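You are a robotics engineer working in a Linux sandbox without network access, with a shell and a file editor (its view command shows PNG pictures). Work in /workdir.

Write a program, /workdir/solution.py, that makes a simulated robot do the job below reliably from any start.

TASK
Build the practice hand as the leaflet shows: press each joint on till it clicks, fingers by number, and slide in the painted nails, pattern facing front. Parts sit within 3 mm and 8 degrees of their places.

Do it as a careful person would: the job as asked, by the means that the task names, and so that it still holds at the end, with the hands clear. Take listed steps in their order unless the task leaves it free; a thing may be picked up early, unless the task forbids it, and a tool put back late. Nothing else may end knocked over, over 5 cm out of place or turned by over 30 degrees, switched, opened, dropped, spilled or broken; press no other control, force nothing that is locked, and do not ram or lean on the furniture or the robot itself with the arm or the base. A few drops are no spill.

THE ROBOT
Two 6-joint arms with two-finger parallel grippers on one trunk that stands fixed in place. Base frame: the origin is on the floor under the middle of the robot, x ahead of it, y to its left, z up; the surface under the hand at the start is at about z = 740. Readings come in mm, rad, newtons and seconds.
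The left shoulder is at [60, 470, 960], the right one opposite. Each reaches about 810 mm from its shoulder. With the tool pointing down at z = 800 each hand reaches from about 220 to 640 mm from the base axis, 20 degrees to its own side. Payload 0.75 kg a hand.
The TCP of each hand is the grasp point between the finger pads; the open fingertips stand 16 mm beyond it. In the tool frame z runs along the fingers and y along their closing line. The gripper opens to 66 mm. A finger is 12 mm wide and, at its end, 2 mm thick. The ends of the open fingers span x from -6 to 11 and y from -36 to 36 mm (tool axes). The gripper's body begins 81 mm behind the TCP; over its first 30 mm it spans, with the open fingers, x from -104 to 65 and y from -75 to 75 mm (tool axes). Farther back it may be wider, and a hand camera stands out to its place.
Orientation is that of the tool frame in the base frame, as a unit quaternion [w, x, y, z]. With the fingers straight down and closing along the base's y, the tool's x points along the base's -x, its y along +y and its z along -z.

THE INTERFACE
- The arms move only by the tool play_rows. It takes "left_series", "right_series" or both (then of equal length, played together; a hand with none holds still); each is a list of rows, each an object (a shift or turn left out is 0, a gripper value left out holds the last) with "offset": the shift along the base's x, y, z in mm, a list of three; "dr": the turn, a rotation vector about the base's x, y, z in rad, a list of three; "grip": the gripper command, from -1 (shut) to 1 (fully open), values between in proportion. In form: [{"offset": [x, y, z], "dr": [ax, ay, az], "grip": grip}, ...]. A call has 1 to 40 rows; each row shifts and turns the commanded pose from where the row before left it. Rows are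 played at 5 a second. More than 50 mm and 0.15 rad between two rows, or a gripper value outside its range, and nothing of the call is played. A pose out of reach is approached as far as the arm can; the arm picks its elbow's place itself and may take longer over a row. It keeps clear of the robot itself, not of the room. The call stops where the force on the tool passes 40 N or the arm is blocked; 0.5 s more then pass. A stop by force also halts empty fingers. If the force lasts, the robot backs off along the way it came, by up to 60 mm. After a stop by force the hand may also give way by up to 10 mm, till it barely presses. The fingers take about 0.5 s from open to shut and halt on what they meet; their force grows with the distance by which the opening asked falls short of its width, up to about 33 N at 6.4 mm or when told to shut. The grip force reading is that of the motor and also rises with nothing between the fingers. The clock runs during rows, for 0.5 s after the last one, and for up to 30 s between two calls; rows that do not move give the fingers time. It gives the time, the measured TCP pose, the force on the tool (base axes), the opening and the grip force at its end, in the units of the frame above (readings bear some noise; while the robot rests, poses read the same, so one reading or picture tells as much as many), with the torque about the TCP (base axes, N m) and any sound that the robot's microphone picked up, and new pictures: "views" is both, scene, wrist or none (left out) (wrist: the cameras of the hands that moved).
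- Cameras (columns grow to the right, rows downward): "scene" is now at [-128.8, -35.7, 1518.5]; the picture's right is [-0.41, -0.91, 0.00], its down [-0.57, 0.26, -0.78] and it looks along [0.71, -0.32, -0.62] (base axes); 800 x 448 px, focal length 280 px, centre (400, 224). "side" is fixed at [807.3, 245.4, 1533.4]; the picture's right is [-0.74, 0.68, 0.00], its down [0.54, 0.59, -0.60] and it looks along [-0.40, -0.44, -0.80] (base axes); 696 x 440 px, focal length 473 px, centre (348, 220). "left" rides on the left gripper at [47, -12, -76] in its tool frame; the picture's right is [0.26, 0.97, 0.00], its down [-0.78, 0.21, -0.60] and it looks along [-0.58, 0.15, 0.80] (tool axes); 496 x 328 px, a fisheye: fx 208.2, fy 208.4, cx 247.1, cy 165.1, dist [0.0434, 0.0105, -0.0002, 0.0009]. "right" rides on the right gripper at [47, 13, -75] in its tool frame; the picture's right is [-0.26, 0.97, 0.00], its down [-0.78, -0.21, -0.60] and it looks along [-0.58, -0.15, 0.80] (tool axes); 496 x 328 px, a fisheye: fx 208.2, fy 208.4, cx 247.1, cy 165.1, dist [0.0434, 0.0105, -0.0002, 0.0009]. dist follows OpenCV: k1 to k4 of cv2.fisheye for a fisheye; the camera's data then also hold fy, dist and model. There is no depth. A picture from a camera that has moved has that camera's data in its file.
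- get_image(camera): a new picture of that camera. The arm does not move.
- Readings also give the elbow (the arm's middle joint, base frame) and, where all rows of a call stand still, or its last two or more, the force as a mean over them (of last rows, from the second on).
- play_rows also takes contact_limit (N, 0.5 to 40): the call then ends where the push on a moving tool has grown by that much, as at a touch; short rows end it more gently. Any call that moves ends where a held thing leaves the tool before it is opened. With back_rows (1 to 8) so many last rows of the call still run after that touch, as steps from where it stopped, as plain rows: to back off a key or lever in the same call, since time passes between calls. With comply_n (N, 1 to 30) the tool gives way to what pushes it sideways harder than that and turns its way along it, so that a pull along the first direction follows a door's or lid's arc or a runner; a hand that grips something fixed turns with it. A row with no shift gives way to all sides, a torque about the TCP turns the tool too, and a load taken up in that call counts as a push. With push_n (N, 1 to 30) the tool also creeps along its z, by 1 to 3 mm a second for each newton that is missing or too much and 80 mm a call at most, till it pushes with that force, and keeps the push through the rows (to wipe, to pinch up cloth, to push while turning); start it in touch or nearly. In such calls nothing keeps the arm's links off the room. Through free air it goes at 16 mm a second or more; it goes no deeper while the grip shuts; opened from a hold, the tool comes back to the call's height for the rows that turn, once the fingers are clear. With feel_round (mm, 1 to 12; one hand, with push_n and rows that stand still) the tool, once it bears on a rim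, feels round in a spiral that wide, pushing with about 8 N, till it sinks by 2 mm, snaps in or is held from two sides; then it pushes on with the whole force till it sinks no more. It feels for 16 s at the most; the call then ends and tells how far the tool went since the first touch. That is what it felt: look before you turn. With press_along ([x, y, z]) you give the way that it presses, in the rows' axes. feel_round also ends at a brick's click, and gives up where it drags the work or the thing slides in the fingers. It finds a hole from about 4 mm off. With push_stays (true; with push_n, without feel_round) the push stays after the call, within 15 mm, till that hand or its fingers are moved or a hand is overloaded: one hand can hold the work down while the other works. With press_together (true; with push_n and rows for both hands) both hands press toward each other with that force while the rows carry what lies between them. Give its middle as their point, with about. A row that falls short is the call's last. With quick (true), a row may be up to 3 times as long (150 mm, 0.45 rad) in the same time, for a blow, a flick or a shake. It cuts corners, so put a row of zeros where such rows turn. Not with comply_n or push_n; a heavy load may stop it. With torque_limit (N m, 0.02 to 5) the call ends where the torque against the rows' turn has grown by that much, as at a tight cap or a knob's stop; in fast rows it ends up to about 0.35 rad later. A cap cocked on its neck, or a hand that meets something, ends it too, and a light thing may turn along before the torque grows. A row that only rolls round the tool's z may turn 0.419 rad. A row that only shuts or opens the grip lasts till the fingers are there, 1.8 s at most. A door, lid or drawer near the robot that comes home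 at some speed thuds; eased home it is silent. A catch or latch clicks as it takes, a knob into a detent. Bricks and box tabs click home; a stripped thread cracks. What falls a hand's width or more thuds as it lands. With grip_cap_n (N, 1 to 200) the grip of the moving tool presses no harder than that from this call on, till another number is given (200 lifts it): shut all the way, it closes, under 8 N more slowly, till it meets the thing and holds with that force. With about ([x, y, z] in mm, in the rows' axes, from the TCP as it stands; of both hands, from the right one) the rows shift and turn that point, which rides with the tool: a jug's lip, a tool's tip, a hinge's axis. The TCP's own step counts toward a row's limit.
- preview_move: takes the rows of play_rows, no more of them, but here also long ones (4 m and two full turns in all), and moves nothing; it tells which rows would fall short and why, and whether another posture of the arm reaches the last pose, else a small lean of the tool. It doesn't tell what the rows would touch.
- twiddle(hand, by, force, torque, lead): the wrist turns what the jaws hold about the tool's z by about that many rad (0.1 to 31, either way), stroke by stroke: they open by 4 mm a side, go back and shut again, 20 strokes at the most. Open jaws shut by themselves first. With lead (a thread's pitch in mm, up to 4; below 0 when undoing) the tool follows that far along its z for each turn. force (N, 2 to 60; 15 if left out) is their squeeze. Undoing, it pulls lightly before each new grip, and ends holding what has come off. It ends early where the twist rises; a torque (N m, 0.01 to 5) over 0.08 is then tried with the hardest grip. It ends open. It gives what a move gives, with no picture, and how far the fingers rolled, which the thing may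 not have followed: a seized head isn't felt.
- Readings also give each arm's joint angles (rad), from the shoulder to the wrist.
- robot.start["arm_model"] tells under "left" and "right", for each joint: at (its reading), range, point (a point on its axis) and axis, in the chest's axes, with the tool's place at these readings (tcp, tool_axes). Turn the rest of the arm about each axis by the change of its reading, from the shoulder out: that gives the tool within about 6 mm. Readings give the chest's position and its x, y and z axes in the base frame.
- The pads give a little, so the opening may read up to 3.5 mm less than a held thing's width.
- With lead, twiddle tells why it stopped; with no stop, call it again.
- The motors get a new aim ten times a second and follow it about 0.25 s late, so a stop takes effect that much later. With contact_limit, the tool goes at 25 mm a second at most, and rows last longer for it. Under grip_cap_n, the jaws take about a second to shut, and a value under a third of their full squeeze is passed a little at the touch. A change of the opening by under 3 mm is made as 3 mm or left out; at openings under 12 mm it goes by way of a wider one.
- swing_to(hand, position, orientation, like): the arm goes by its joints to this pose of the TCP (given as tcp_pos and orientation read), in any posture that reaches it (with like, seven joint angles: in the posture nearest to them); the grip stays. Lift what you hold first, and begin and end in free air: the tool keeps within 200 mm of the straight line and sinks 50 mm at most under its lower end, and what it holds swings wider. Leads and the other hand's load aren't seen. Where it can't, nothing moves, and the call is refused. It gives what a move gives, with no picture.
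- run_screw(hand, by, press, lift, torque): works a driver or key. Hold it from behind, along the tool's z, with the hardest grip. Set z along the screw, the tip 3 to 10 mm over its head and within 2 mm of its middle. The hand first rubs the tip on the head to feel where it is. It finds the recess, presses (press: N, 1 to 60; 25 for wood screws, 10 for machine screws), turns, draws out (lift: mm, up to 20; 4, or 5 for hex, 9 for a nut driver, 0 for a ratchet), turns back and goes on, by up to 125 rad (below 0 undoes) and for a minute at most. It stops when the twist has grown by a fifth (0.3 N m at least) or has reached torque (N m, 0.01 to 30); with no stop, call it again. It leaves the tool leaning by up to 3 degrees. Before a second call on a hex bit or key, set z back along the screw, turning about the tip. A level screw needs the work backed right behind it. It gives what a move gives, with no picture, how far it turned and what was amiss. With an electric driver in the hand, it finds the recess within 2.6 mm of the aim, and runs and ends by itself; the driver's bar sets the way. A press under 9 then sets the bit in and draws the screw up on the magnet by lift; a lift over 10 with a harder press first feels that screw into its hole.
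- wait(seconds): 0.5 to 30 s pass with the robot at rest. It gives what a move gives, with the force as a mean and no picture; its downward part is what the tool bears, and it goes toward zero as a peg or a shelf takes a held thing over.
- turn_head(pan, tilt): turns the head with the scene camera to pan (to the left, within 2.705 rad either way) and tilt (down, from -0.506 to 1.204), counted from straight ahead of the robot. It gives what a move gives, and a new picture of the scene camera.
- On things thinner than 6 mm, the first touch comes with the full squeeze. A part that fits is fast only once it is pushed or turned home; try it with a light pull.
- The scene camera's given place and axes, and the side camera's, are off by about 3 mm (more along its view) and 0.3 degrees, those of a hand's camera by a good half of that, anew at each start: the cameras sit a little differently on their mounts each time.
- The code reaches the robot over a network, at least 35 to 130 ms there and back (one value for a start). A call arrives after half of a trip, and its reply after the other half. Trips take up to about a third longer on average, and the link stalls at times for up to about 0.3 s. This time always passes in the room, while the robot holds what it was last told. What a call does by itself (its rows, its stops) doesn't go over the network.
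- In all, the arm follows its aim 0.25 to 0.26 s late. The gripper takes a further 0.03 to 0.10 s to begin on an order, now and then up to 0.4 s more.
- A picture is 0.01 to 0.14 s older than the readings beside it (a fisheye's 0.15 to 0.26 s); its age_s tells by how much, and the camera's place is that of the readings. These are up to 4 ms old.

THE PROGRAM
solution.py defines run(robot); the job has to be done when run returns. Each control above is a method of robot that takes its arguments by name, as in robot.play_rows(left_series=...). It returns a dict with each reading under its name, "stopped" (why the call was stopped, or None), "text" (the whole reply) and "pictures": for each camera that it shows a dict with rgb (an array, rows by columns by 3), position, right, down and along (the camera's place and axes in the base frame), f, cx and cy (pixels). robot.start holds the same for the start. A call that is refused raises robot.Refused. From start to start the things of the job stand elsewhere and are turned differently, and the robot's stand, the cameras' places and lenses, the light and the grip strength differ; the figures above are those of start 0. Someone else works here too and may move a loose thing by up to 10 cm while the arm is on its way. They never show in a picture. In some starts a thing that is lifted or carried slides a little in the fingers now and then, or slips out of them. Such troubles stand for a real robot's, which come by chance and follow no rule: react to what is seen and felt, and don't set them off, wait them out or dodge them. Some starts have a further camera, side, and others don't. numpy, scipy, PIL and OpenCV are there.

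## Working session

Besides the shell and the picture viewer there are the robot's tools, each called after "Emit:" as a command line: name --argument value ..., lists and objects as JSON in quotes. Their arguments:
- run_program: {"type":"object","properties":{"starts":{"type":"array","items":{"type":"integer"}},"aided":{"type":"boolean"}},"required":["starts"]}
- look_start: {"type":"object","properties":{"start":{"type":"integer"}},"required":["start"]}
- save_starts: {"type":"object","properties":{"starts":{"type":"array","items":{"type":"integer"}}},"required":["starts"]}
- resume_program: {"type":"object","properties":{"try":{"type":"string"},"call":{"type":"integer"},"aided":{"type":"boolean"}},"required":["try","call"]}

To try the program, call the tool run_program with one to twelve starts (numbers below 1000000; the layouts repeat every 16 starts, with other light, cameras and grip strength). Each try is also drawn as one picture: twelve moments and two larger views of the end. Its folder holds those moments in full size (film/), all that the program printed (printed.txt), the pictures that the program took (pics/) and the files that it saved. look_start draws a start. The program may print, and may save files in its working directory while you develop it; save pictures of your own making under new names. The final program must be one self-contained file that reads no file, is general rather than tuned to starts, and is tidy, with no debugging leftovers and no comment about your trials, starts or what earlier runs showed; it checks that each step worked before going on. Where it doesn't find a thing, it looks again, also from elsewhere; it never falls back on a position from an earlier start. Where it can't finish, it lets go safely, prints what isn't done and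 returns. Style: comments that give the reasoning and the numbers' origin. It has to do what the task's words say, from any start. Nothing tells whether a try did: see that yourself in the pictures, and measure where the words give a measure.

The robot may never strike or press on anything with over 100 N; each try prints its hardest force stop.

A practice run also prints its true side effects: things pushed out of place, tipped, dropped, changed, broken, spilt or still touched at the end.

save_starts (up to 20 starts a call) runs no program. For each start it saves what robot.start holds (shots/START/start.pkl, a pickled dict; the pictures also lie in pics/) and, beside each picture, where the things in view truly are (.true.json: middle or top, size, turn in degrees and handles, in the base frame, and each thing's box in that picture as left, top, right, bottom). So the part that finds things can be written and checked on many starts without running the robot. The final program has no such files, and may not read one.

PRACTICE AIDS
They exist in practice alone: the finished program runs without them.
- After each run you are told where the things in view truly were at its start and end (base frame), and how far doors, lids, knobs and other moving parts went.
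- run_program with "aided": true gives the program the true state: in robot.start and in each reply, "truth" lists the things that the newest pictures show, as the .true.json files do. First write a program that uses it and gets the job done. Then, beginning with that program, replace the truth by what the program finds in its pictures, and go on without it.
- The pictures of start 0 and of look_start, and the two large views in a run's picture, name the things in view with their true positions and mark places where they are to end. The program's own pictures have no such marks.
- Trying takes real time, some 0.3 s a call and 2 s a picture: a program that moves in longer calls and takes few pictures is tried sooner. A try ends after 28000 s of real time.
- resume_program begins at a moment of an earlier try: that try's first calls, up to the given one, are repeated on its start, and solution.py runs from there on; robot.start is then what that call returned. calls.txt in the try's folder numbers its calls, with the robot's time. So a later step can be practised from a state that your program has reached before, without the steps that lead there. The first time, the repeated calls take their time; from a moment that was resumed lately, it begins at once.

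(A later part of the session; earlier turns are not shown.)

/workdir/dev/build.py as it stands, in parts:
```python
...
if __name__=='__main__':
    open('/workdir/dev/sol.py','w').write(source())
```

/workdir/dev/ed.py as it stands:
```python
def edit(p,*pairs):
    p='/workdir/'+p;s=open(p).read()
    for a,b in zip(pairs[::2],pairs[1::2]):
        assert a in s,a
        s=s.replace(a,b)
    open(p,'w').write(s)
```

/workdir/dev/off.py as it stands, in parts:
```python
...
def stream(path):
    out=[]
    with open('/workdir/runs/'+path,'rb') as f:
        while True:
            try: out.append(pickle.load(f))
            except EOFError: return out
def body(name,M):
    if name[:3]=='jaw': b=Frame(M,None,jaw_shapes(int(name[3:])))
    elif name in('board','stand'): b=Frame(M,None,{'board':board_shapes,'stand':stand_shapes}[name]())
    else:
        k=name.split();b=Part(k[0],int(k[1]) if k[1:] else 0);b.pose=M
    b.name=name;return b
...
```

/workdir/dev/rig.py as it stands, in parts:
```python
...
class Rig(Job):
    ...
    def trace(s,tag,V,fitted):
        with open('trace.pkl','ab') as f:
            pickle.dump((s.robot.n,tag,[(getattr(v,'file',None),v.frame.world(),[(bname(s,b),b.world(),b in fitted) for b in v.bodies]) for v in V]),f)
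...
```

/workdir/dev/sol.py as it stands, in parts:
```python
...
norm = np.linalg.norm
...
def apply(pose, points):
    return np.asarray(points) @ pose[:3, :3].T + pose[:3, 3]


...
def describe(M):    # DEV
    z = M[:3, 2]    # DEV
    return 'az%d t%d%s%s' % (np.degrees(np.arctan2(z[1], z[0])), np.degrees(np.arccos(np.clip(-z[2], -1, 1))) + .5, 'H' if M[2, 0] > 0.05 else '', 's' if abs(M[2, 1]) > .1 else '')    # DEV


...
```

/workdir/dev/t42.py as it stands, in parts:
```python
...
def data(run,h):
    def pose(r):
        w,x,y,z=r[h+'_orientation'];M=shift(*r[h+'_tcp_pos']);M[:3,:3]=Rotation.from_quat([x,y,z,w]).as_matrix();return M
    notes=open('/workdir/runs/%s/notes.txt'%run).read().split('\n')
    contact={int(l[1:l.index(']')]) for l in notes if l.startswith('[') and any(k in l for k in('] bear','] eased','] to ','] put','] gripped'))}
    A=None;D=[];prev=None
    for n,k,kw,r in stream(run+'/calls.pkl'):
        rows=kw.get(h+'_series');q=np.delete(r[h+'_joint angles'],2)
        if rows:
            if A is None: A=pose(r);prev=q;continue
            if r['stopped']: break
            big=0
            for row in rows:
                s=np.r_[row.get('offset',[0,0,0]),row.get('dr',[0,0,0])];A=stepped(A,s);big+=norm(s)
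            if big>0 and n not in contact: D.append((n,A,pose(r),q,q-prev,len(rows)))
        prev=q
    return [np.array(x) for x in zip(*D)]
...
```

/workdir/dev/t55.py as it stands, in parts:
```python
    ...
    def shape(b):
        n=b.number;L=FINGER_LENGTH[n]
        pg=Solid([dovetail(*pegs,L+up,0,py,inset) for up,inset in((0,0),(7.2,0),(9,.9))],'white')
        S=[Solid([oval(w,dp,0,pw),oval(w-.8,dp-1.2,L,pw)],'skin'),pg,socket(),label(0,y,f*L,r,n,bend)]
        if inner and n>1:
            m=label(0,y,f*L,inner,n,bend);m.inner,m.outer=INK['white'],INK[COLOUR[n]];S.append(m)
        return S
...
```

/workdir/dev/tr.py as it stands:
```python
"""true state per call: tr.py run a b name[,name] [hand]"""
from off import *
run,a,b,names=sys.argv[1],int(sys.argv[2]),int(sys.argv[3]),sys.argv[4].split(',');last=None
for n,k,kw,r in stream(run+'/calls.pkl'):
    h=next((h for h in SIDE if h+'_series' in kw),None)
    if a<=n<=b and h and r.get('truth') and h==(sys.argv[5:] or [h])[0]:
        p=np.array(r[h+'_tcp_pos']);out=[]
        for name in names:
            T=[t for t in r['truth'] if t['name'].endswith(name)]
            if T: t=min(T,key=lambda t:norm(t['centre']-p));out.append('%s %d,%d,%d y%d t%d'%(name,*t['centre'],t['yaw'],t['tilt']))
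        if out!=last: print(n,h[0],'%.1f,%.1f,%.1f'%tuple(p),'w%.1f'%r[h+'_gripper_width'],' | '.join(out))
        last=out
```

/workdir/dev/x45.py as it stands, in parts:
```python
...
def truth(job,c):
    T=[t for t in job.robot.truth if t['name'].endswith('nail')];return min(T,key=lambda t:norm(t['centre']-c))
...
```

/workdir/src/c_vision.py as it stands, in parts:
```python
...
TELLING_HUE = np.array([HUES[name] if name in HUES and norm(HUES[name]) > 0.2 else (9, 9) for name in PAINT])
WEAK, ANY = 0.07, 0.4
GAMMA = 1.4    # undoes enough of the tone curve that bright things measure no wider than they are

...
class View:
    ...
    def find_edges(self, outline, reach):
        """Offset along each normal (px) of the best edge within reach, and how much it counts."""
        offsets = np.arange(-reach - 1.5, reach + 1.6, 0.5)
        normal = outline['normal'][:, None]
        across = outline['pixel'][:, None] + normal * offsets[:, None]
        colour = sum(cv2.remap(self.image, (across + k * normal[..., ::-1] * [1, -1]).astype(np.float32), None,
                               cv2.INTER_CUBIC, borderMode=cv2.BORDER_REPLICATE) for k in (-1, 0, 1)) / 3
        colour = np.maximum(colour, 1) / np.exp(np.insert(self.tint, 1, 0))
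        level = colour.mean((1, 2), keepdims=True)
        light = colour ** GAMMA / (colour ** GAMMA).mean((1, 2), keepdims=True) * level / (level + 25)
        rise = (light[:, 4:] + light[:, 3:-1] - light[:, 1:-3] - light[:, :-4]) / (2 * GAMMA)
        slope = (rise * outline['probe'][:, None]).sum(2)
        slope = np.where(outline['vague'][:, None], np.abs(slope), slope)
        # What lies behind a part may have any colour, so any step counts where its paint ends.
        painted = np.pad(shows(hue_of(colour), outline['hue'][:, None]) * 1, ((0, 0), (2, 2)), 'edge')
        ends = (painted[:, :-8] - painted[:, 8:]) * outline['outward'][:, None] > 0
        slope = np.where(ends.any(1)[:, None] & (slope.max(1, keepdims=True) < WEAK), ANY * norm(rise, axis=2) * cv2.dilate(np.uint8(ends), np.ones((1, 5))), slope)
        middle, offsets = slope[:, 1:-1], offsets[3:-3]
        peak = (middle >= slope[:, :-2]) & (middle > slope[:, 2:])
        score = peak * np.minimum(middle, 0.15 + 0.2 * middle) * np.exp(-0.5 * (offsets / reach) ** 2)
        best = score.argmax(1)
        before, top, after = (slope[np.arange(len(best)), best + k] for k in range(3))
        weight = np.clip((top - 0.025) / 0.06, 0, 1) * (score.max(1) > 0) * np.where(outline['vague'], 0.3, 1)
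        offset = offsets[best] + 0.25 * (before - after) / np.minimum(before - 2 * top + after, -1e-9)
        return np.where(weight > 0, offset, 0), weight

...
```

```bash
cd /workdir; cat > /tmp/e.py <<'E'
import sys; sys.path.insert(0,'/workdir/dev')
from ed import edit
edit('src/c_vision.py',"WEAK, ANY = 0.07, 0.4\n","",
"""        # What lies behind a part may have any colour, so any step counts where its paint ends.
""","""        # What lies behind a part may have any colour; failing a clear edge, any step counts where its paint ends.
""",
"""        slope = np.where(ends.any(1)[:, None] & (slope.max(1, keepdims=True) < WEAK), ANY * norm(rise, axis=2) * cv2.dilate(np.uint8(ends), np.ones((1, 5))), slope)
""","""        failing = ends.any(1) & (slope.max(1) < 0.06)
        slope[failing] = (0.4 * norm(rise, axis=2) * cv2.dilate(np.uint8(ends), np.ones((1, 5))))[failing]
""")
E
python /tmp/e.py; python dev/build.py; python dev/tr.py 050_start21 330 354 "finger" right; dev/n.sh 050_start21 336 346 all | cut -c1-150;  dev/n.sh 050_start21 584 662 | cut -c1-110; python dev/tr.py 050_start21 600 662 tip,thumb,palm left
```

```text
330 r 466.1,-196.2,803.0 w65.8 finger 475,-198,776 y-90 t0
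336 r 467.6,-195.2,764.4 w16.4 finger 475,-198,777 y-90 t0
337 r 467.3,-195.6,783.2 w16.4 finger 475,-198,796 y-90 t1
339 r 538.3,-48.3,956.5 w16.4 finger 546,-58,974 y-96 t26
341 r 537.1,-53.6,929.1 w16.4 finger 545,-66,944 y-95 t37
344 r 537.4,-56.8,911.3 w16.4 finger 546,-69,926 y-95 t36
345 r 537.1,-57.0,910.4 w16.4 finger 546,-69,925 y-95 t36
348 r 394.0,-58.4,783.5 w16.4 finger 390,-62,789 y-179 t3
350 r 397.5,-59.6,774.4 w16.4 finger 394,-64,781 y-179 t1
351 r 397.5,-60.6,765.3 w16.4 finger 393,-65,771 y-179 t2
352 r 399.4,-58.8,762.7 w16.4 finger 395,-63,769 y-180 t1
353 r 398.3,-58.3,761.8 w28.3 finger 394,-63,769 y-180 t0
[336] gripped 16.4 [0.1 0.2 0.3 -0.3 -0.5 0.9] [-2.7 -1.6 1.8]
[338] look r board 58/75 [-0.3 -0.5 0.5 0. 0.1 0.1] stand [-3.6 -0.9 -3.1]
[338] locate finger 4 16/31 FAILED [-0.2 0. -0.2 -0.4 0.2 0.4] [0, -21, -15, -8, -6, -8, -5, -1, -2, -19, -40, -36]
[338] locate finger 4 23/30 [8.7 -0. 2.3 1.6 -26.1 0.9] [1, -2, -8, -2, -1, 9, 1, -14]
[338] in hand [-0.3 0.6 -0.3 0.5 25.8 -1.7]
[340] look r board 11/11 finger3 44/60 [0.3 0.2 -0.9 -0. 0.1 -0.1] stand [-3.1 -1.2 -3.3]
[341] watch az-14 t72 160.0
[343] look l board 13/14 palm 111/137 finger2 33/48 finger1 40/46 finger3 47/66 [-0.1 -0.4 0.1 0.2 0.2 0.2] stand [-3.8 -1.2 -3.5]
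[344] locate finger 4 14/56 FAILED [1.2 -0.2 -1.8 -2.8 0.5 1.] [-53, -87, -92, -74, -52, -62, -42, -50, -38, -52, -73, -74, -30]
[344] locate finger 4 33/59 [-10.5 0.1 3.1 -2.3 37.2 -1.7] [-34, -4, -27, -32, -70, -67, -88, -60]
[344] look r board 33/34 palm 165/214 finger2 34/50 finger1 40/46 finger3 76/108 finger4 14/35 [-0.2 0.7 0.5 -0.1 -0. 0.1] stand [-3.7 -1.2 -3.5]
[344] miss [-3.4 -6. -5.6 -36.8 -0.4 2.2]
[344] TROUBLE the finger 4 lies askew in the jaws
[346] ===== finger 4 t=698
[586] miss [2.9 3.6 0.2 -1.5 0.1 -4.9]
[589] miss [-1.3 -0.2 1.8 1.1 -1.1 1.]
[595] to 34.9 [0.5 0.7 35.6] [4.5 -3.6 0.8] owed 0.7
[596] to 32.6 [0.4 0.7 35.4] [4. -3.1 0.8] owed 3.5
[597] to 32.4 [-0.6 -0.6 29.6] [8. -4.9 -0.2] owed 0.7
[598] to 26.6 [-0.6 0.2 27.3] [4.4 -3.3 -0.7] owed 1.4
[599] to 24.3 [0.8 0.5 24.4] [9.9 -6.5 -0.3] owed 1.5
[600] to 21.4 [-0.8 -0.9 19.1] [6.7 -4.9 -0.6] owed 0.0
[601] to 16.1 [0.5 0.6 18.4] [8.2 -5.1 -0.1] owed 2.3
[602] to 15.4 [0.2 -0.8 12.9] [6.2 -4.7 0.6] owed 0.0
[604] check [0.9 -0.2 1.5 1.1 0.4 3.5]
[605] to 11.0 [0.1 0.5 13.3] [-5. 2.5 0.6] owed 2.3
[606] to 11.3 [-0. -0.4 10.1] [10.8 -6.3 -1.1] owed 1.1
[607] to 8.1 [0.4 0.4 9.] [11.7 -6.5 0.6] owed 0.9
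[608] to 7.0 [0.2 0.3 8.5] [11.3 -6.5 0.8] owed 2.4
[609] to 6.5 [0.1 0.4 8.6] [7.4 -5.1 0.2] owed 4.5
[610] to 6.6 [0.4 0.6 7.9] [10.7 -7. 0.6] owed 5.8
[611] to 5.9 [0.3 0.5 7.9] [11.7 -7. -0.9] owed 7.8
[612] to 5.9 [0.2 0.5 7.9] [10.1 -5.9 -0.4] owed 9.8
[614] held up [0.5 0.3 7.6] [-0.3 0.5 0. 2.8 -0.3 3.5]
[618] miss [-2.5 0.6 5.5 -2. -0.5 -7.8]
[621] miss [2.4 -1.6 2.5 0.3 0.5 1.4]
[627] to 35.0 [0.4 0.2 37.9] [-1. 1.4 0.1] owed 2.9
[628] to 34.9 [-0.7 0.4 35.7] [-1.5 -0.2 1.6] owed 3.7
[629] to 32.7 [0.9 -0.4 35.8] [0.2 0.4 -0.3] owed 6.8
[630] to 32.8 [-1.4 1.1 31.3] [-3.1 1.2 1.2] owed 5.3
[631] to 28.3 [2.6 -1.4 31.8] [-0.8 1.4 0.5] owed 8.8
[632] to 28.8 [-1.9 2.4 27.6] [-1.9 0.7 1.4] owed 7.6
[633] to 24.6 [2.3 -1.3 10.8] [9. -5.8 -1.8] owed 0.0
[635] check [0.9 2.7 3.4 -0.8 -1.4 0.5]
[636] to 9.1 [-1.5 0.4 8.9] [9.8 -6.1 -1.6] owed 0.0
[637] to 6.9 [1.8 -0.7 9.] [10.3 -6.2 -0.6] owed 2.1
[638] to 7.0 [-0.1 0.4 8.4] [8.4 -6.2 -0.5] owed 3.5
[639] to 6.4 [0.1 0.3 7.5] [10.8 -5.1 0.3] owed 4.6
[640] to 5.5 [0.1 0.4 7.5] [10.6 -5.9 1.3] owed 6.6
[641] to 5.5 [0. 0.4 7.3] [10.4 -5.3 1.6] owed 8.4
[642] to 0.3 [0.1 0.6 6.7] [9.2 -3.6 4.4] owed 6.5
[643] to 0.0 [0.3 0.9 6.5] [3.9 0.1 6.4] owed 13.0
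[644] bear 6.0 [0. 0.6 6.6] [-7.5 4.3 5.6] [-0. -1.4 0.1]
[645] bear 12.0 [0.1 0.7 6.4] [-5.1 5. 10.4] [0.1 -1.8 0.2]
[646] bear 18.0 [0.1 1. 6.1] [1.7 2.6 16.6] [0.3 -2. -0.]
[647] bear 24.0 [0.3 1.3 5.9] [7.1 -0.1 23.4] [0.5 -2.1 -0.3]
[648] bear 29.0 [-1. 0.2 -1.3] [5.2 0.2 22.] [0.2 -2.7 -0.6]
[649] bear 33.0 [-3.4 -1.3 -12.8] [-0.6 5.4 24.8] [-0.2 -3.1 -0.7]
[650] bear 37.0 [-3.2 -0.7 -13.1] [11.4 -0.8 35.8] [1.2 -2.9 -0.7]
[651] TEXT ['stopped in row 3 (left hand): the force on the tool passed its limit at 40 N (the readings are fr
[652] stand? [38. 15. 13. 10. 3. 2. 1. 3.] [41. 17. 149. 56. 23. 38. 44. 50.]
[653] again [2.8 -5.8 -2.7 -20.6 3.1 -1.4]
[655] to 0.0 [-3.9 4.5 5.1] [-10.6 8.5 8.2] owed 5.1
[656] to 0.0 [-3.8 4.9 5.] [3.8 2.6 6.2] owed 10.2
[657] bear 12.0 [-3.9 5.1 3.] [-7.8 7.4 15.9] [0.5 -1.2 -0.7]
[658] TEXT ['heard: snap'] None
[658] bear 24.0 [-4.2 5.7 -0.1] [-1. 5.8 22.4] [0.9 -1.4 -0.5]
[659] on tip 1 [-4.5 6.7 0.7 -0.7 -0.2 0.4] click
[662] ===== tip 5 t=1333
[662] tip [550.6 -339.2 757.4] right 5.3 az163 t3H [0. 11. 17.5]
600 l 544.9,27.1,901.5 w16.8 tip 545,28,905 y-98 t1 | thumb 546,27,859 y-91 t0 | palm 544,-30,835 y-92 t0
601 l 546.2,25.8,900.8 w16.8 tip 546,27,904 y-98 t1 | thumb 546,27,859 y-91 t0 | palm 544,-30,835 y-92 t0
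602 l 544.9,26.2,895.2 w16.8 tip 545,28,899 y-98 t1 | thumb 546,27,859 y-91 t0 | palm 544,-30,835 y-92 t0
605 l 546.1,26.0,895.5 w16.8 tip 546,27,899 y-98 t1 | thumb 546,27,859 y-91 t0 | palm 544,-30,835 y-92 t0
606 l 545.3,26.2,892.3 w16.8 tip 545,27,896 y-98 t1 | thumb 546,27,859 y-91 t0 | palm 544,-30,835 y-92 t0
607 l 546.1,25.9,891.2 w16.8 tip 546,27,895 y-98 t1 | thumb 546,27,859 y-91 t0 | palm 544,-30,835 y-92 t0
608 l 546.0,26.1,890.7 w16.8 tip 546,27,894 y-97 t1 | thumb 546,27,859 y-91 t0 | palm 544,-30,835 y-92 t0
609 l 545.9,26.3,890.7 w16.8 tip 546,27,894 y-98 t1 | thumb 546,27,859 y-91 t0 | palm 544,-30,835 y-92 t0
615 l 545.4,26.0,898.4 w16.8 tip 546,27,902 y-98 t1 | thumb 546,27,859 y-91 t0 | palm 544,-30,835 y-92 t0
616 l 547.4,24.2,926.1 w16.8 tip 547,26,929 y-94 t3 | thumb 546,27,859 y-91 t0 | palm 544,-30,835 y-92 t0
618 l 547.4,24.1,926.8 w16.8 tip 547,26,930 y-94 t3 | thumb 546,27,859 y-91 t0 | palm 544,-30,835 y-92 t0
619 l 543.7,25.4,929.5 w16.8 tip 542,29,932 y-102 t1 | thumb 546,27,859 y-91 t0 | palm 544,-30,835 y-92 t0
622 l 544.2,25.6,928.0 w16.8 tip 542,29,931 y-102 t1 | thumb 546,27,859 y-91 t0 | palm 544,-30,835 y-92 t0
623 l 545.2,25.0,926.4 w16.8 tip 544,28,929 y-102 t1 | thumb 546,27,859 y-91 t0 | palm 544,-30,835 y-92 t0
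624 l 546.2,24.5,923.2 w16.8 tip 544,28,926 y-101 t1 | thumb 546,27,859 y-91 t0 | palm 544,-30,835 y-92 t0
625 l 546.3,24.2,923.2 w16.8 tip 545,27,926 y-101 t1 | thumb 546,27,859 y-91 t0 | palm 544,-30,835 y-92 t0
626 l 546.6,23.9,921.3 w16.8 tip 545,27,924 y-101 t1 | thumb 546,27,859 y-91 t0 | palm 544,-30,835 y-92 t0
628 l 546.8,24.7,919.1 w16.8 tip 545,28,922 y-102 t1 | thumb 546,27,859 y-91 t0 | palm 544,-30,835 y-92 t0
629 l 546.0,23.2,919.1 w16.8 tip 544,26,922 y-101 t1 | thumb 546,27,859 y-91 t0 | palm 544,-30,835 y-92 t0
630 l 547.6,25.6,914.6 w16.8 tip 546,29,918 y-102 t1 | thumb 546,27,859 y-91 t0 | palm 544,-30,835 y-92 t0
631 l 545.0,21.7,915.0 w16.8 tip 544,25,918 y-102 t1 | thumb 546,27,859 y-91 t0 | palm 544,-30,835 y-92 t0
632 l 548.9,26.1,910.9 w16.8 tip 547,29,914 y-102 t1 | thumb 546,27,859 y-91 t0 | palm 544,-30,835 y-92 t0
633 l 545.4,22.4,893.8 w16.8 tip 545,25,897 y-101 t2 | thumb 546,27,859 y-91 t0 | palm 544,-30,835 y-92 t0
635 l 545.2,22.2,894.0 w16.8 tip 544,25,897 y-101 t2 | thumb 546,27,859 y-91 t0 | palm 544,-30,835 y-92 t0
636 l 546.5,26.6,891.8 w16.8 tip 546,29,895 y-102 t2 | thumb 546,27,859 y-91 t0 | palm 544,-30,835 y-92 t0
637 l 545.4,23.3,891.9 w16.8 tip 545,25,895 y-101 t1 | thumb 546,27,859 y-91 t0 | palm 544,-30,835 y-92 t0
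638 l 546.4,25.5,891.2 w16.8 tip 546,27,895 y-102 t2 | thumb 546,28,859 y-91 t0 | palm 544,-30,835 y-92 t0
639 l 546.4,25.3,890.3 w16.8 tip 546,27,894 y-101 t2 | thumb 546,28,859 y-91 t0 | palm 544,-30,835 y-92 t0
641 l 546.2,25.5,890.1 w16.8 tip 546,27,894 y-101 t1 | thumb 546,28,859 y-91 t0 | palm 544,-30,835 y-92 t0
642 l 546.3,25.6,889.5 w16.8 tip 546,27,893 y-101 t1 | thumb 546,28,859 y-91 t0 | palm 544,-30,835 y-92 t0
643 l 546.5,25.6,889.3 w16.8 tip 546,27,893 y-101 t1 | thumb 546,27,859 y-91 t0 | palm 544,-30,835 y-92 t0
644 l 546.7,25.4,889.4 w16.8 tip 546,27,893 y-101 t2 | thumb 546,28,859 y-91 t0 | palm 544,-30,835 y-92 t0
646 l 547.3,25.4,888.9 w16.8 tip 546,27,893 y-101 t2 | thumb 546,27,859 y-91 t0 | palm 544,-30,835 y-92 t0
647 l 547.6,25.3,888.7 w16.8 tip 546,27,893 y-100 t2 | thumb 546,27,859 y-91 t0 | palm 544,-30,835 y-92 t0
648 l 546.7,26.7,881.4 w16.8 tip 545,24,888 y-98 t29 | thumb 546,33,857 y-91 t3 | palm 544,-26,836 y-92 t3
649 l 545.3,29.2,869.8 w13.6 tip 545,31,885 y-93 t30 | thumb 546,39,855 y-91 t6 | palm 544,-21,837 y-92 t6
650 l 545.7,29.6,869.4 w13.6 tip 545,31,885 y-93 t29 | thumb 546,39,855 y-91 t6 | palm 544,-21,837 y-92 t6
651 l 543.8,26.5,871.8 w13.6 tip 544,28,887 y-93 t29 | thumb 545,36,856 y-91 t4 | palm 544,-23,837 y-91 t4
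653 l 542.5,23.5,873.4 w13.6 tip 543,26,888 y-93 t28 | thumb 544,33,857 y-89 t3 | palm 544,-25,836 y-90 t2
654 l 542.6,22.1,876.0 w13.6 tip 545,27,892 y-94 t7 | thumb 544,30,859 y-89 t0 | palm 545,-27,835 y-89 t0
655 l 550.5,23.2,875.6 w13.6 tip 552,29,892 y-93 t7 | thumb 552,31,859 y-93 t0 | palm 548,-26,835 y-93 t0
656 l 551.0,23.1,875.5 w13.6 tip 553,29,892 y-93 t8 | thumb 552,31,859 y-93 t0 | palm 549,-26,835 y-94 t0
657 l 551.2,23.1,873.5 w13.6 tip 553,29,890 y-94 t7 | thumb 552,31,859 y-93 t0 | palm 549,-26,835 y-94 t0
658 l 551.7,23.5,870.4 w13.6 tip 553,29,887 y-94 t7 | thumb 552,31,859 y-93 t1 | palm 549,-26,835 y-94 t0
659 l 552.7,23.6,871.2 w13.6 tip 554,29,887 y-94 t7 | thumb 554,31,859 y-94 t0 | palm 550,-26,835 y-94 t0
660 l 557.0,25.9,868.5 w25.5 tip 554,30,887 y-94 t7 | thumb 554,31,859 y-94 t0 | palm 549,-26,835 y-94 t0
```

```bash
cd /workdir/dev; ls ../runs | tail -32 | tr '\n' ' '; cat > t79.py <<'E'
"""held tips: true roll against the jaws' closing line, and the estimate"""
from off import *
import re
for run in sys.argv[1:]:
    if not os.path.exists('/workdir/runs/'+run+'/trace.pkl'): continue
    C=stream(run+'/calls.pkl');truth={n:r['truth'] for n,k,kw,r in C if r.get('truth')};W={n:r for n,k,kw,r in C}
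    if not truth: continue
    last=-99;line=''
    for e in stream(run+'/trace.pkl'):
        if e[1]=='look' and len(e[2])==2:
            B=e[2][1][2];F=[(n,M) for n,M,f in B if f]
            if F[-1][0]!='tip': continue
            M=F[-1][1];J=[M_ for n,M_,f in B if n[:3]=='jaw'];c=apply(M,(0,0,17));J=min(J,key=lambda J:norm(J[:3,3]-c))
            T=truth.get(e[0],[])+truth.get(e[0]-1,[]);t=min([t for t in T if 'tip' in t['name']],key=lambda t:norm(t['centre']-c),default=None)
            if t is None or norm(t['centre']-c)>8: continue
            jaw=np.degrees(np.arctan2(J[1,1],J[0,1]));est=np.degrees(np.arctan2(M[1,0],M[0,0]))
            w=lambda a:(a+45)%90-45
            hand='right' if 'left' in e[2][0][0] else 'left'
            if e[0]>last+25: print(line);line='%s %d %s g%d w%.1f true %3d err:'%(run,e[0],hand[0],(t['yaw']-jaw+45)//90%4*90,W[e[0]][hand+'_gripper_width'],w(t['yaw']-jaw))
            line+=' %d'%round(w(est-t['yaw']));last=e[0]
    print(line)
E
python t79.py $(ls ../runs | grep "^0\(3[5-9]\|4\|5\)") | grep .
```

```text
028_start4 029_start4 030_start4 031_start4 032_start4 033_start4 034_start4 035_start4 036_start14 036_start2 036_start6 036_start7 037_start3 037_start4 038_start3 038_start4 039_start17 039_start20 040_start20 041_start17 041_start20 042_start17 043_start20 044_start20 045_start23 045_start24 046_start24 047_start24 048_start24 049_start24 050_start21 050_start22 045_start24 845 r g90 w16.7 true   0 err: 1 1 1
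045_start24 911 r g90 w16.7 true  -2 err: 1 0 1
045_start24 955 r g90 w1.1 true   0 err: 1 1
045_start24 991 l g180 w1.1 true -14 err: 1 1
045_start24 1025 r g180 w1.1 true  31 err: 2 2
045_start24 1059 r g90 w1.1 true  -1 err: 1 2 1
045_start24 1095 r g90 w1.1 true  -1 err: 2 1
045_start24 1129 r g90 w1.1 true   0 err: 1 0
045_start24 1164 r g90 w1.1 true   0 err: 1 2 2
050_start21 908 r g90 w16.4 true -10 err: 7 8 8 8 8 7 6 7
050_start21 982 r g90 w16.4 true  -1 err: 1 1 2
050_start22 709 r g90 w16.8 true   0 err: 0
050_start22 737 r g90 w16.8 true   0 err: 0 1 0 1 -1 1 0
050_start22 894 r g90 w16.4 true   0 err: 2 2 -1
050_start22 957 r g90 w16.8 true  -1 err: 1 3
050_start22 1195 r g180 w1.0 true  28 err: 3 3 3
050_start22 1234 r g90 w1.0 true  -1 err: 1 1
```

```bash
cd /workdir/dev; cat > t79.py <<'E'
"""held tips: true roll against the jaws' closing line, and the estimate"""
from off import *
import re
KIND=sys.argv[1]
for run in sys.argv[2:]:
    if not os.path.exists('/workdir/runs/'+run+'/trace.pkl'): continue
    C=stream(run+'/calls.pkl');truth={n:r['truth'] for n,k,kw,r in C if r.get('truth')};W={n:r for n,k,kw,r in C}
    if not truth: continue
    last=-99;line=''
    for e in stream(run+'/trace.pkl'):
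        if e[1]=='look' and len(e[2])==2:
            hand='right' if 'left' in e[2][0][0] else 'left'
            if not 10<W[e[0]][hand+'_gripper_width']<22: continue
            B=e[2][1][2];J=[M_ for n,M_,f in B if n[:3]=='jaw'][0]
            name,M=min([(n,M) for n,M,f in B if f],key=lambda x:norm(x[1][:3,3]+15*UP-apply(J,(3,-8,8))))
            if not name.startswith(KIND): continue
            c=apply(M,(0,0,body(name,M).length/2))
            T=truth.get(e[0],[])+truth.get(e[0]-1,[]);t=min(T,key=lambda t:norm(t['centre']-c),default=None)
            if t is None or norm(t['centre']-c)>8: continue
            jaw=np.degrees(np.arctan2(J[1,1],J[0,1]));est=np.degrees(np.arctan2(M[1,0],M[0,0]))
            w=lambda a:(a+45)%90-45
            if e[0]>last+25: print(line);line='%s %d %s %s g%d w%.1f true %3d err:'%(run,e[0],hand[0],describe(J),(t['yaw']-jaw+45)//90%4*90,W[e[0]][hand+'_gripper_width'],w(t['yaw']-jaw))
            line+=' %d'%round(w(est-t['yaw']));last=e[0]
    print(line)
E
python t79.py tip $(ls ../runs | grep "^0\(3[5-9]\|4\|5\)") | grep .;  python t79.py finger $(ls ../runs | grep "^0\(45\|5\)") | grep .
```

```text
045_start23 532 l az-43 t38 g180 w19.0 true  44 err: 1 1
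045_start23 593 l az-42 t37 g270 w18.0 true -33 err: -11 -11 -11
045_start24 554 l az-58 t37 g270 w17.9 true -28 err: -1 -2
045_start24 628 l az-56 t37 g270 w17.9 true -29 err: -1 0 -1
045_start24 696 r az79 t38 g90 w16.7 true  14 err: 1 2
045_start24 736 l az-74 t46 g270 w17.1 true -12 err: -3 -2 0
045_start24 845 r az92 t51 g90 w16.7 true   0 err: 1 1 1
045_start24 911 r az94 t50 g90 w16.7 true  -1 err: 2 2 2
050_start21 506 l az-77 t38 g270 w17.1 true -15 err: 0 -2
050_start21 586 l az-93 t43 g270 w16.8 true   0 err: 8 5 3 3 9 9 11
050_start21 758 r az86 t50 g90 w16.8 true   0 err: -2
050_start21 804 r az85 t50 g90 w16.8 true   0 err: 1 0 -1
050_start21 908 r az81 t44 g90 w16.4 true -10 err: 7 8 8 8 8 7 6 7
050_start21 982 r az83 t44 g90 w16.4 true  -1 err: 1 0 2
050_start22 436 l az2 t59 g0 w18.2 true   2 err: -4 -5
050_start22 517 l az-90 t44 g270 w16.8 true  -1 err: -1 0 -1
050_start22 709 r az88 t44 g90 w16.8 true   0 err: 0
050_start22 737 r az90 t44 g90 w16.8 true   0 err: 0 1 0 1 -1 1 0
050_start22 847 r az90 t52 g90 w16.8 true   0 err: 1 2 0
050_start22 894 r az89 t46 g90 w16.4 true   0 err: 2 2 -1
050_start22 957 r az90 t50 g90 w16.8 true   0 err: 1 1
045_start23 207 l az-62 t28 g270 w16.6 true -20 err: -11 -10 -10 -9 -9 -9 -7 -12 -9 -8 -9 -10 -10 -7 -6 -11 -8 -7 -10 0 2 1 1
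045_start23 393 r az76 t43 g90 w16.6 true  17 err: -1 -1 -1
045_start23 434 r az93 t36 g90 w16.0 true   2 err: -3 -2
045_start23 474 r az76 t37 g90 w16.6 true  16 err: -2 -2
045_start24 305 l az-60 t35 g270 w17.1 true -29 err: 2 3 2
045_start24 352 r az0 t60 g180 w16.7 true   0 err: 0 0 0
045_start24 393 r az75 t35 g90 w16.7 true  16 err: -1 -2 -1
045_start24 440 r az91 t44 g90 w16.3 true   0 err: -1 -2
045_start24 480 r az76 t38 g90 w16.7 true  15 err: -1 -1
050_start21 209 l az-78 t46 g270 w16.4 true -13 err: -3 0 0 -1
050_start21 263 r az-2 t50 g180 w17.1 true   0 err: 0 -1 -1
050_start21 304 r az73 t43 g90 w16.8 true  13 err: -1 -2 -2
050_start21 344 r az87 t71 g90 w16.4 true  -1 err: -1 0 0 1
050_start21 407 r az71 t37 g90 w16.4 true  14 err: 0
050_start21 435 r az75 t39 g90 w16.8 true  14 err: 3 2 2 1
050_start21 653 l az-101 t46 g270 w13.6 true  11 err: -2
050_start22 201 l az-60 t37 g270 w17.1 true -29 err: -1 0 0
050_start22 254 r az0 t49 g180 w16.8 true   0 err: 0 0
050_start22 290 r az73 t37 g90 w16.8 true  14 err: -2 0 1
050_start22 333 r az90 t37 g90 w15.7 true   0 err: 2 1
050_start22 372 r az77 t28 g90 w16.8 true  14 err: 1 2 3 2
```

```bash
cd /workdir/dev; python off.py 050_start21 586 604 635 908 -t locate -s 3 -z 60 -c 4; python off.py 045_start23 593 -t locate -s 3 -z 60 -c 4 2>/dev/null; cp ../v/a.png ../v/b.png;  python off.py 050_start21 586 604 635 908 -t locate -s 3 -z 60 -c 4; python - <<'E'
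import cv2,numpy as np
a=cv2.imread('/workdir/v/a.png');b=cv2.imread('/workdir/v/b.png');b=np.pad(b,((0,0),(0,a.shape[1]-b.shape[1]),(0,0)));cv2.imwrite('/workdir/v/a.png',np.vstack([a,b]))
E
```

```text
(no output)
```

View /workdir/v/a.png

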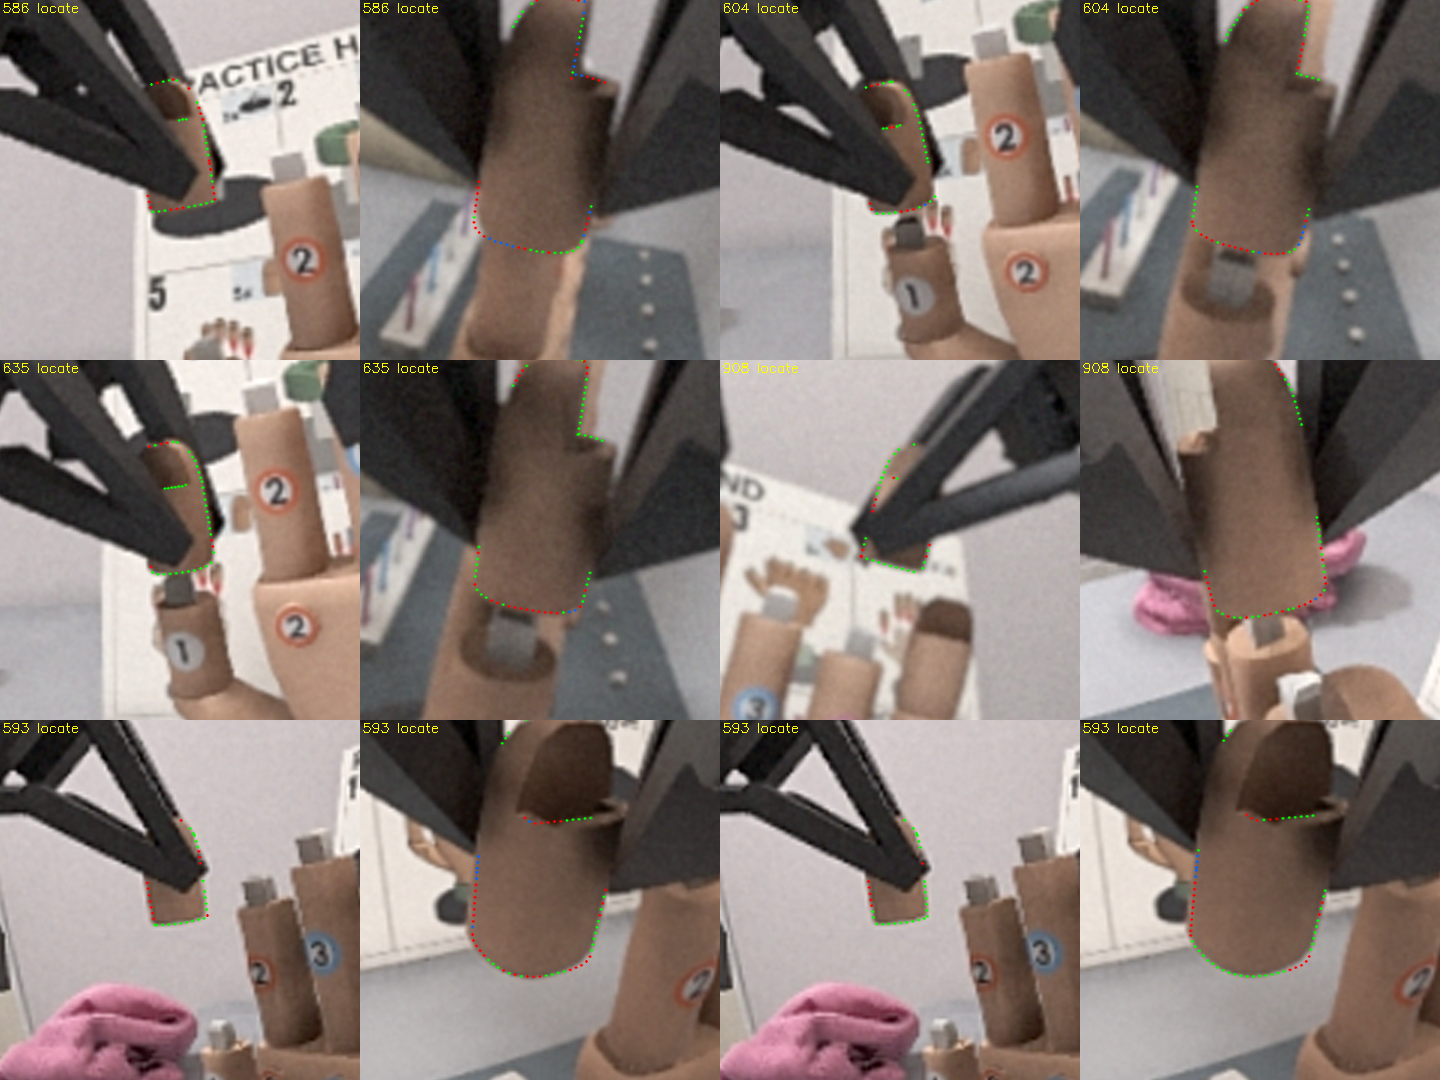

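```bash
cd /workdir/dev; cat > t80.py <<'E'
import re,sys
for run in sys.argv[1:]:
    hs=[];name=''
    for l in open('/workdir/runs/'+run+'/notes.txt'):
        l=re.sub(r'\[ +','[',l);w=l.replace(']',' ').replace('[',' ').split()
        if len(w)<2: continue
        if w[1]=='=====': name=' '.join(w[2:-1])
        if w[1]=='check': hs=['chk%s'%w[7]];to=[]
        if w[1]=='to' and hs: hs.append('%s/%d'%(w[5],float(w[-1])))
        if w[1]=='bear': hs.append('%dN:%s'%(float(w[2]),w[5]))
        if w[1] in('on','held','again') and name[:3] in('tip','fin'): print(run[:3],w[0],name,w[1],' '.join(hs[:1]+[h for h in hs[1:] if 'N' not in h][-4:]+[h for h in hs if 'N' in h]));hs=[]
E
python t80.py 045_start23 045_start24 050_start21 050_start22 | cut -c1-170; cat > t81.py <<'E'
"""tip roll error just before and just after the pick"""
from off import *
import re
for run in sys.argv[1:]:
    C=stream(run+'/calls.pkl');truth={n:r['truth'] for n,k,kw,r in C if r.get('truth')};W={n:r for n,k,kw,r in C}
    picks=[int(l[1:l.index(']')]) for l in open('/workdir/runs/'+run+'/notes.txt') if '] in hand' in l]
    E=[e for e in stream(run+'/trace.pkl') if e[1]=='locate']
    for n in picks:
        out=[]
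        for e in ([e for e in E if e[0]<n][-1],[e for e in E if e[0]==n][-1]):
            (name,M),=[(a,M) for a,M,f in e[2][0][2] if f]
            if name!='tip' or M[2,2]<.9: break
            c=apply(M,(0,0,17));k=max(k for k in truth if k<=e[0]);t=min(truth[k],key=lambda t:norm(t['centre']-c))
            out.append(round((np.degrees(np.arctan2(M[1,0],M[0,0]))-t['yaw']+180)%360-180))
            J=[M_ for a,M_,f in e[2][0][2] if a[:3]=='jaw'][0];jaw=np.degrees(np.arctan2(J[1,1],J[0,1]))
        if len(out)==2: print(run,n,'err before, after',out,'true roll',round((t['yaw']-jaw+180)%360-180))
E
python t81.py 045_start23 045_start24 050_start21 050_start22
```

```text
045 227 finger 1 held chk-1.6 8.1/3 8.1/5 8.1/7 8.1/9
045 277 finger 1 held chk0.5 8.6/3 8.5/5 8.5/7 8.4/9
045 296 finger 1 held chk3.8 8.7/4 8.5/6 8.5/8 8.6/10
045 328 finger 1 again chk0.3 8./0 7.4/1 7.4/7 7.3/13 6N:6.4 12N:6.4 18N:6.4 24N:6.3 29N:6.1 33N:6.3 37N:-3.
045 334 finger 1 on 12N:2.2 12N:2.2 24N:2.2
045 374 finger 2 on chk-1.1 1.7/3 1.7/5 1.7/7 1.6/9 6N:1.6 12N:1.5 18N:1.2 24N:0.3
045 415 finger 3 on chk-0.8 1.7/3 1.6/5 1.6/7 1.6/9 6N:1.4 12N:0.6
045 455 finger 4 on chk-1.9 2.2/4 2.2/6 2./8 2./11 6N:2.2 12N:2. 18N:1.1
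045 496 finger 5 on chk-1.3 2.1/4 2./6 2./8 2./10 6N:2.1 12N:2. 18N:1.8 24N:1.8 29N:0.7
045 547 tip 1 held 
045 610 tip 1 held 
045 331 finger 1 on chk-0.1 2.1/4 2.1/6 2.1/8 2.1/10 6N:2. 12N:1.7 18N:1.5 24N:1.5 29N:0.5
045 374 finger 2 on chk-0.2 2./4 2./6 1.9/8 1.9/10 6N:2.1 12N:2. 18N:0.9
045 418 finger 3 on chk0.1 1.2/3 1.2/5 1.2/7 1.2/9 6N:1.5 12N:1.3 18N:1.2 24N:0.1
045 461 finger 4 on chk1.2 2.1/4 2.1/6 2.1/8 2./10 6N:1.9 12N:1.7 18N:1.
045 502 finger 5 on chk-1.8 1.8/3 1.8/5 1.8/7 1.8/9 6N:1.8 12N:1.7 18N:1.6 24N:1.4 29N:0.4
045 569 tip 1 held 
045 661 tip 1 on chk1.6 7.7/0 7.4/2 6.5/6 6.2/12 6N:6.2 12N:6.2 18N:5. 24N:4.4 29N:3.6 33N:-0.5
045 717 tip 5 on chk-1.4 7.1/2 4.7/4 4.2/8 0.9/9
045 762 tip 2 on chk-0.6 7.5/1 6.9/3 6.7/6 6.3/13 6N:6.4 12N:6.1 18N:4.4 24N:3.6 29N:-0.8
045 870 tip 4 on chk-0.3 8.2/3 7.2/4 6.7/6 6.4/12 6N:6.3 12N:6.2 18N:5.2 24N:4.7 29N:-0.1
045 936 tip 3 on chk-0.2 7.5/5 7.4/7 6.7/6 6.2/12 6N:6.2 12N:6.1 18N:4.8 24N:3.8 29N:-0.1
050 233 finger 1 on chk0.2 9.1/1 7.4/1 7.2/6 6.8/13 6N:1.8 12N:1.7 18N:1.4 24N:0.9 29N:-0.1
050 285 finger 2 on chk0.2 2.1/4 2.2/6 2.1/8 2.1/10 6N:2. 12N:1.7 18N:1.
050 325 finger 3 on chk0.6 2.1/4 2./6 1.9/8 1.9/10 6N:1.8 12N:0.8
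050 388 finger 4 on chk0.2 8./0 7.4/1 7.3/6 7.2/13 6N:1.8 12N:1.6 18N:0.4
050 461 finger 5 again chk-0.5 7.9/0 7.1/1 6.7/6 6.2/12 6N:1.5 12N:1.3 18N:1. 24N:1.1 29N:1. 33N:1.1 37N:0.5
050 470 finger 5 on 12N:1.5 12N:1.5 24N:1.6
050 520 tip 1 held 
050 614 tip 1 held chk3.5 8.6/4 7.9/5 7.9/7 7.9/9
050 653 tip 1 again chk0.5 7.5/6 7.3/8 6.7/6 6.5/13 6N:6.6 12N:6.4 18N:6.1 24N:5.9 29N:-1.3 33N:-12.8 37N:-13.1
050 659 tip 1 on 12N:3. 12N:3. 24N:-0.1
050 739 tip 5 on chk-0.5 7.7/2 7.3/4 6.4/6 5.3/11 6N:5.5 12N:5.4 18N:4.5 24N:0.6
050 827 tip 2 on chk3.2 8.4/0 7.5/1 6.6/6 6./12 6N:5.8 12N:4.5 18N:0.2
050 932 tip 4 held chk2.9 8.1/4 8.1/6 7.7/8 7.6/10
050 954 tip 4 held chk0.1 8.1/4 8./6 7.8/8 7.2/9
050 963 tip 4 on 6N:6.8 6N:6.8 12N:6.4 18N:6.3 24N:6.2 29N:3.7 33N:-1.5
050 1003 tip 3 on chk0.5 7.5/2 6.5/3 6.3/6 6.1/12 6N:5.9 12N:0.4
050 234 finger 1 on chk-2.2 1.7/3 1.6/5 1.6/7 1.6/9 6N:1.6 12N:1.2 18N:1.1 24N:1. 29N:0.8 33N:1. 37N:-0.1
050 271 finger 2 on chk-1.3 4.8/4 1.9/6 1.8/8 1.8/10 6N:1.7 12N:1.2 18N:0.
050 314 finger 3 on chk-2.5 2.1/4 1.8/6 1.8/8 1.9/10 6N:1.7 12N:1.3 18N:0.2
050 353 finger 4 on chk-0.7 1.4/3 1.4/5 1.3/7 1.3/9 6N:1.3 12N:0.2
050 397 finger 5 on chk0.3 1.6/4 1.6/6 1.5/8 1.6/10 6N:1.4 12N:1.1 18N:-0.1
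050 448 tip 1 held 
050 548 tip 1 on chk0.5 8.2/1 7.3/2 6.6/6 5.4/11 6N:5.2 12N:5.2 18N:4.4 24N:0.8
050 638 tip 5 on chk0.4 7.6/6 7.4/8 7./6 6./12 6N:5.9 12N:5.9 18N:4.7 24N:4. 29N:-0.9
050 764 tip 2 held chk1.5 11.8/4 11.8/6 11.7/8 11.2/9
050 790 tip 2 held chk-0.9 11.1/3 11./5 10.6/7 10.5/9
050 875 tip 2 on chk1.7 7.9/4 7.4/5 6.7/6 6.5/12 6N:6.3 12N:6.2 18N:4.9 24N:4. 29N:-0.3
050 919 tip 4 on chk2.2 7.9/1 7.2/3 6.8/6 6.1/12 6N:6. 12N:5.6 18N:4.2 24N:3.8 29N:-0.4
050 981 tip 3 on chk0.4 7.7/3 6.9/4 6.3/6 5./11 6N:4.7 12N:4.5 18N:-0.3
045_start23 526 err before, after [0, 1] true roll -136
045_start23 587 err before, after [1, 2] true roll -137
045_start23 676 err before, after [-1, 1] true roll -135
045_start24 548 err before, after [0, -1] true roll -119
045_start24 622 err before, after [0, -1] true roll -119
045_start24 690 err before, after [1, 2] true roll 103
045_start24 730 err before, after [-2, -3] true roll -102
045_start24 830 err before, after [2, 1] true roll 89
045_start24 905 err before, after [1, 2] true roll 88
050_start21 500 err before, after [0, -1] true roll -104
050_start21 580 err before, after [1, 2] true roll -90
050_start21 704 err before, after [-93, 1] true roll 90
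050_start21 752 err before, after [1, 0] true roll 90
050_start21 789 err before, after [1, 0] true roll 90
050_start21 902 err before, after [11, 12] true roll 80
050_start21 976 err before, after [-1, 1] true roll 90
050_start22 511 err before, after [2, 3] true roll -92
050_start22 600 err before, after [-1, 1] true roll 90
050_start22 700 err before, after [1, -1] true roll 91
050_start22 728 err before, after [0, 1] true roll 90
050_start22 841 err before, after [0, 0] true roll 90
050_start22 888 err before, after [0, 0] true roll 90
050_start22 934 err before, after [-1, -2] true roll -90
050_start22 951 err before, after [1, 1] true roll 90
```

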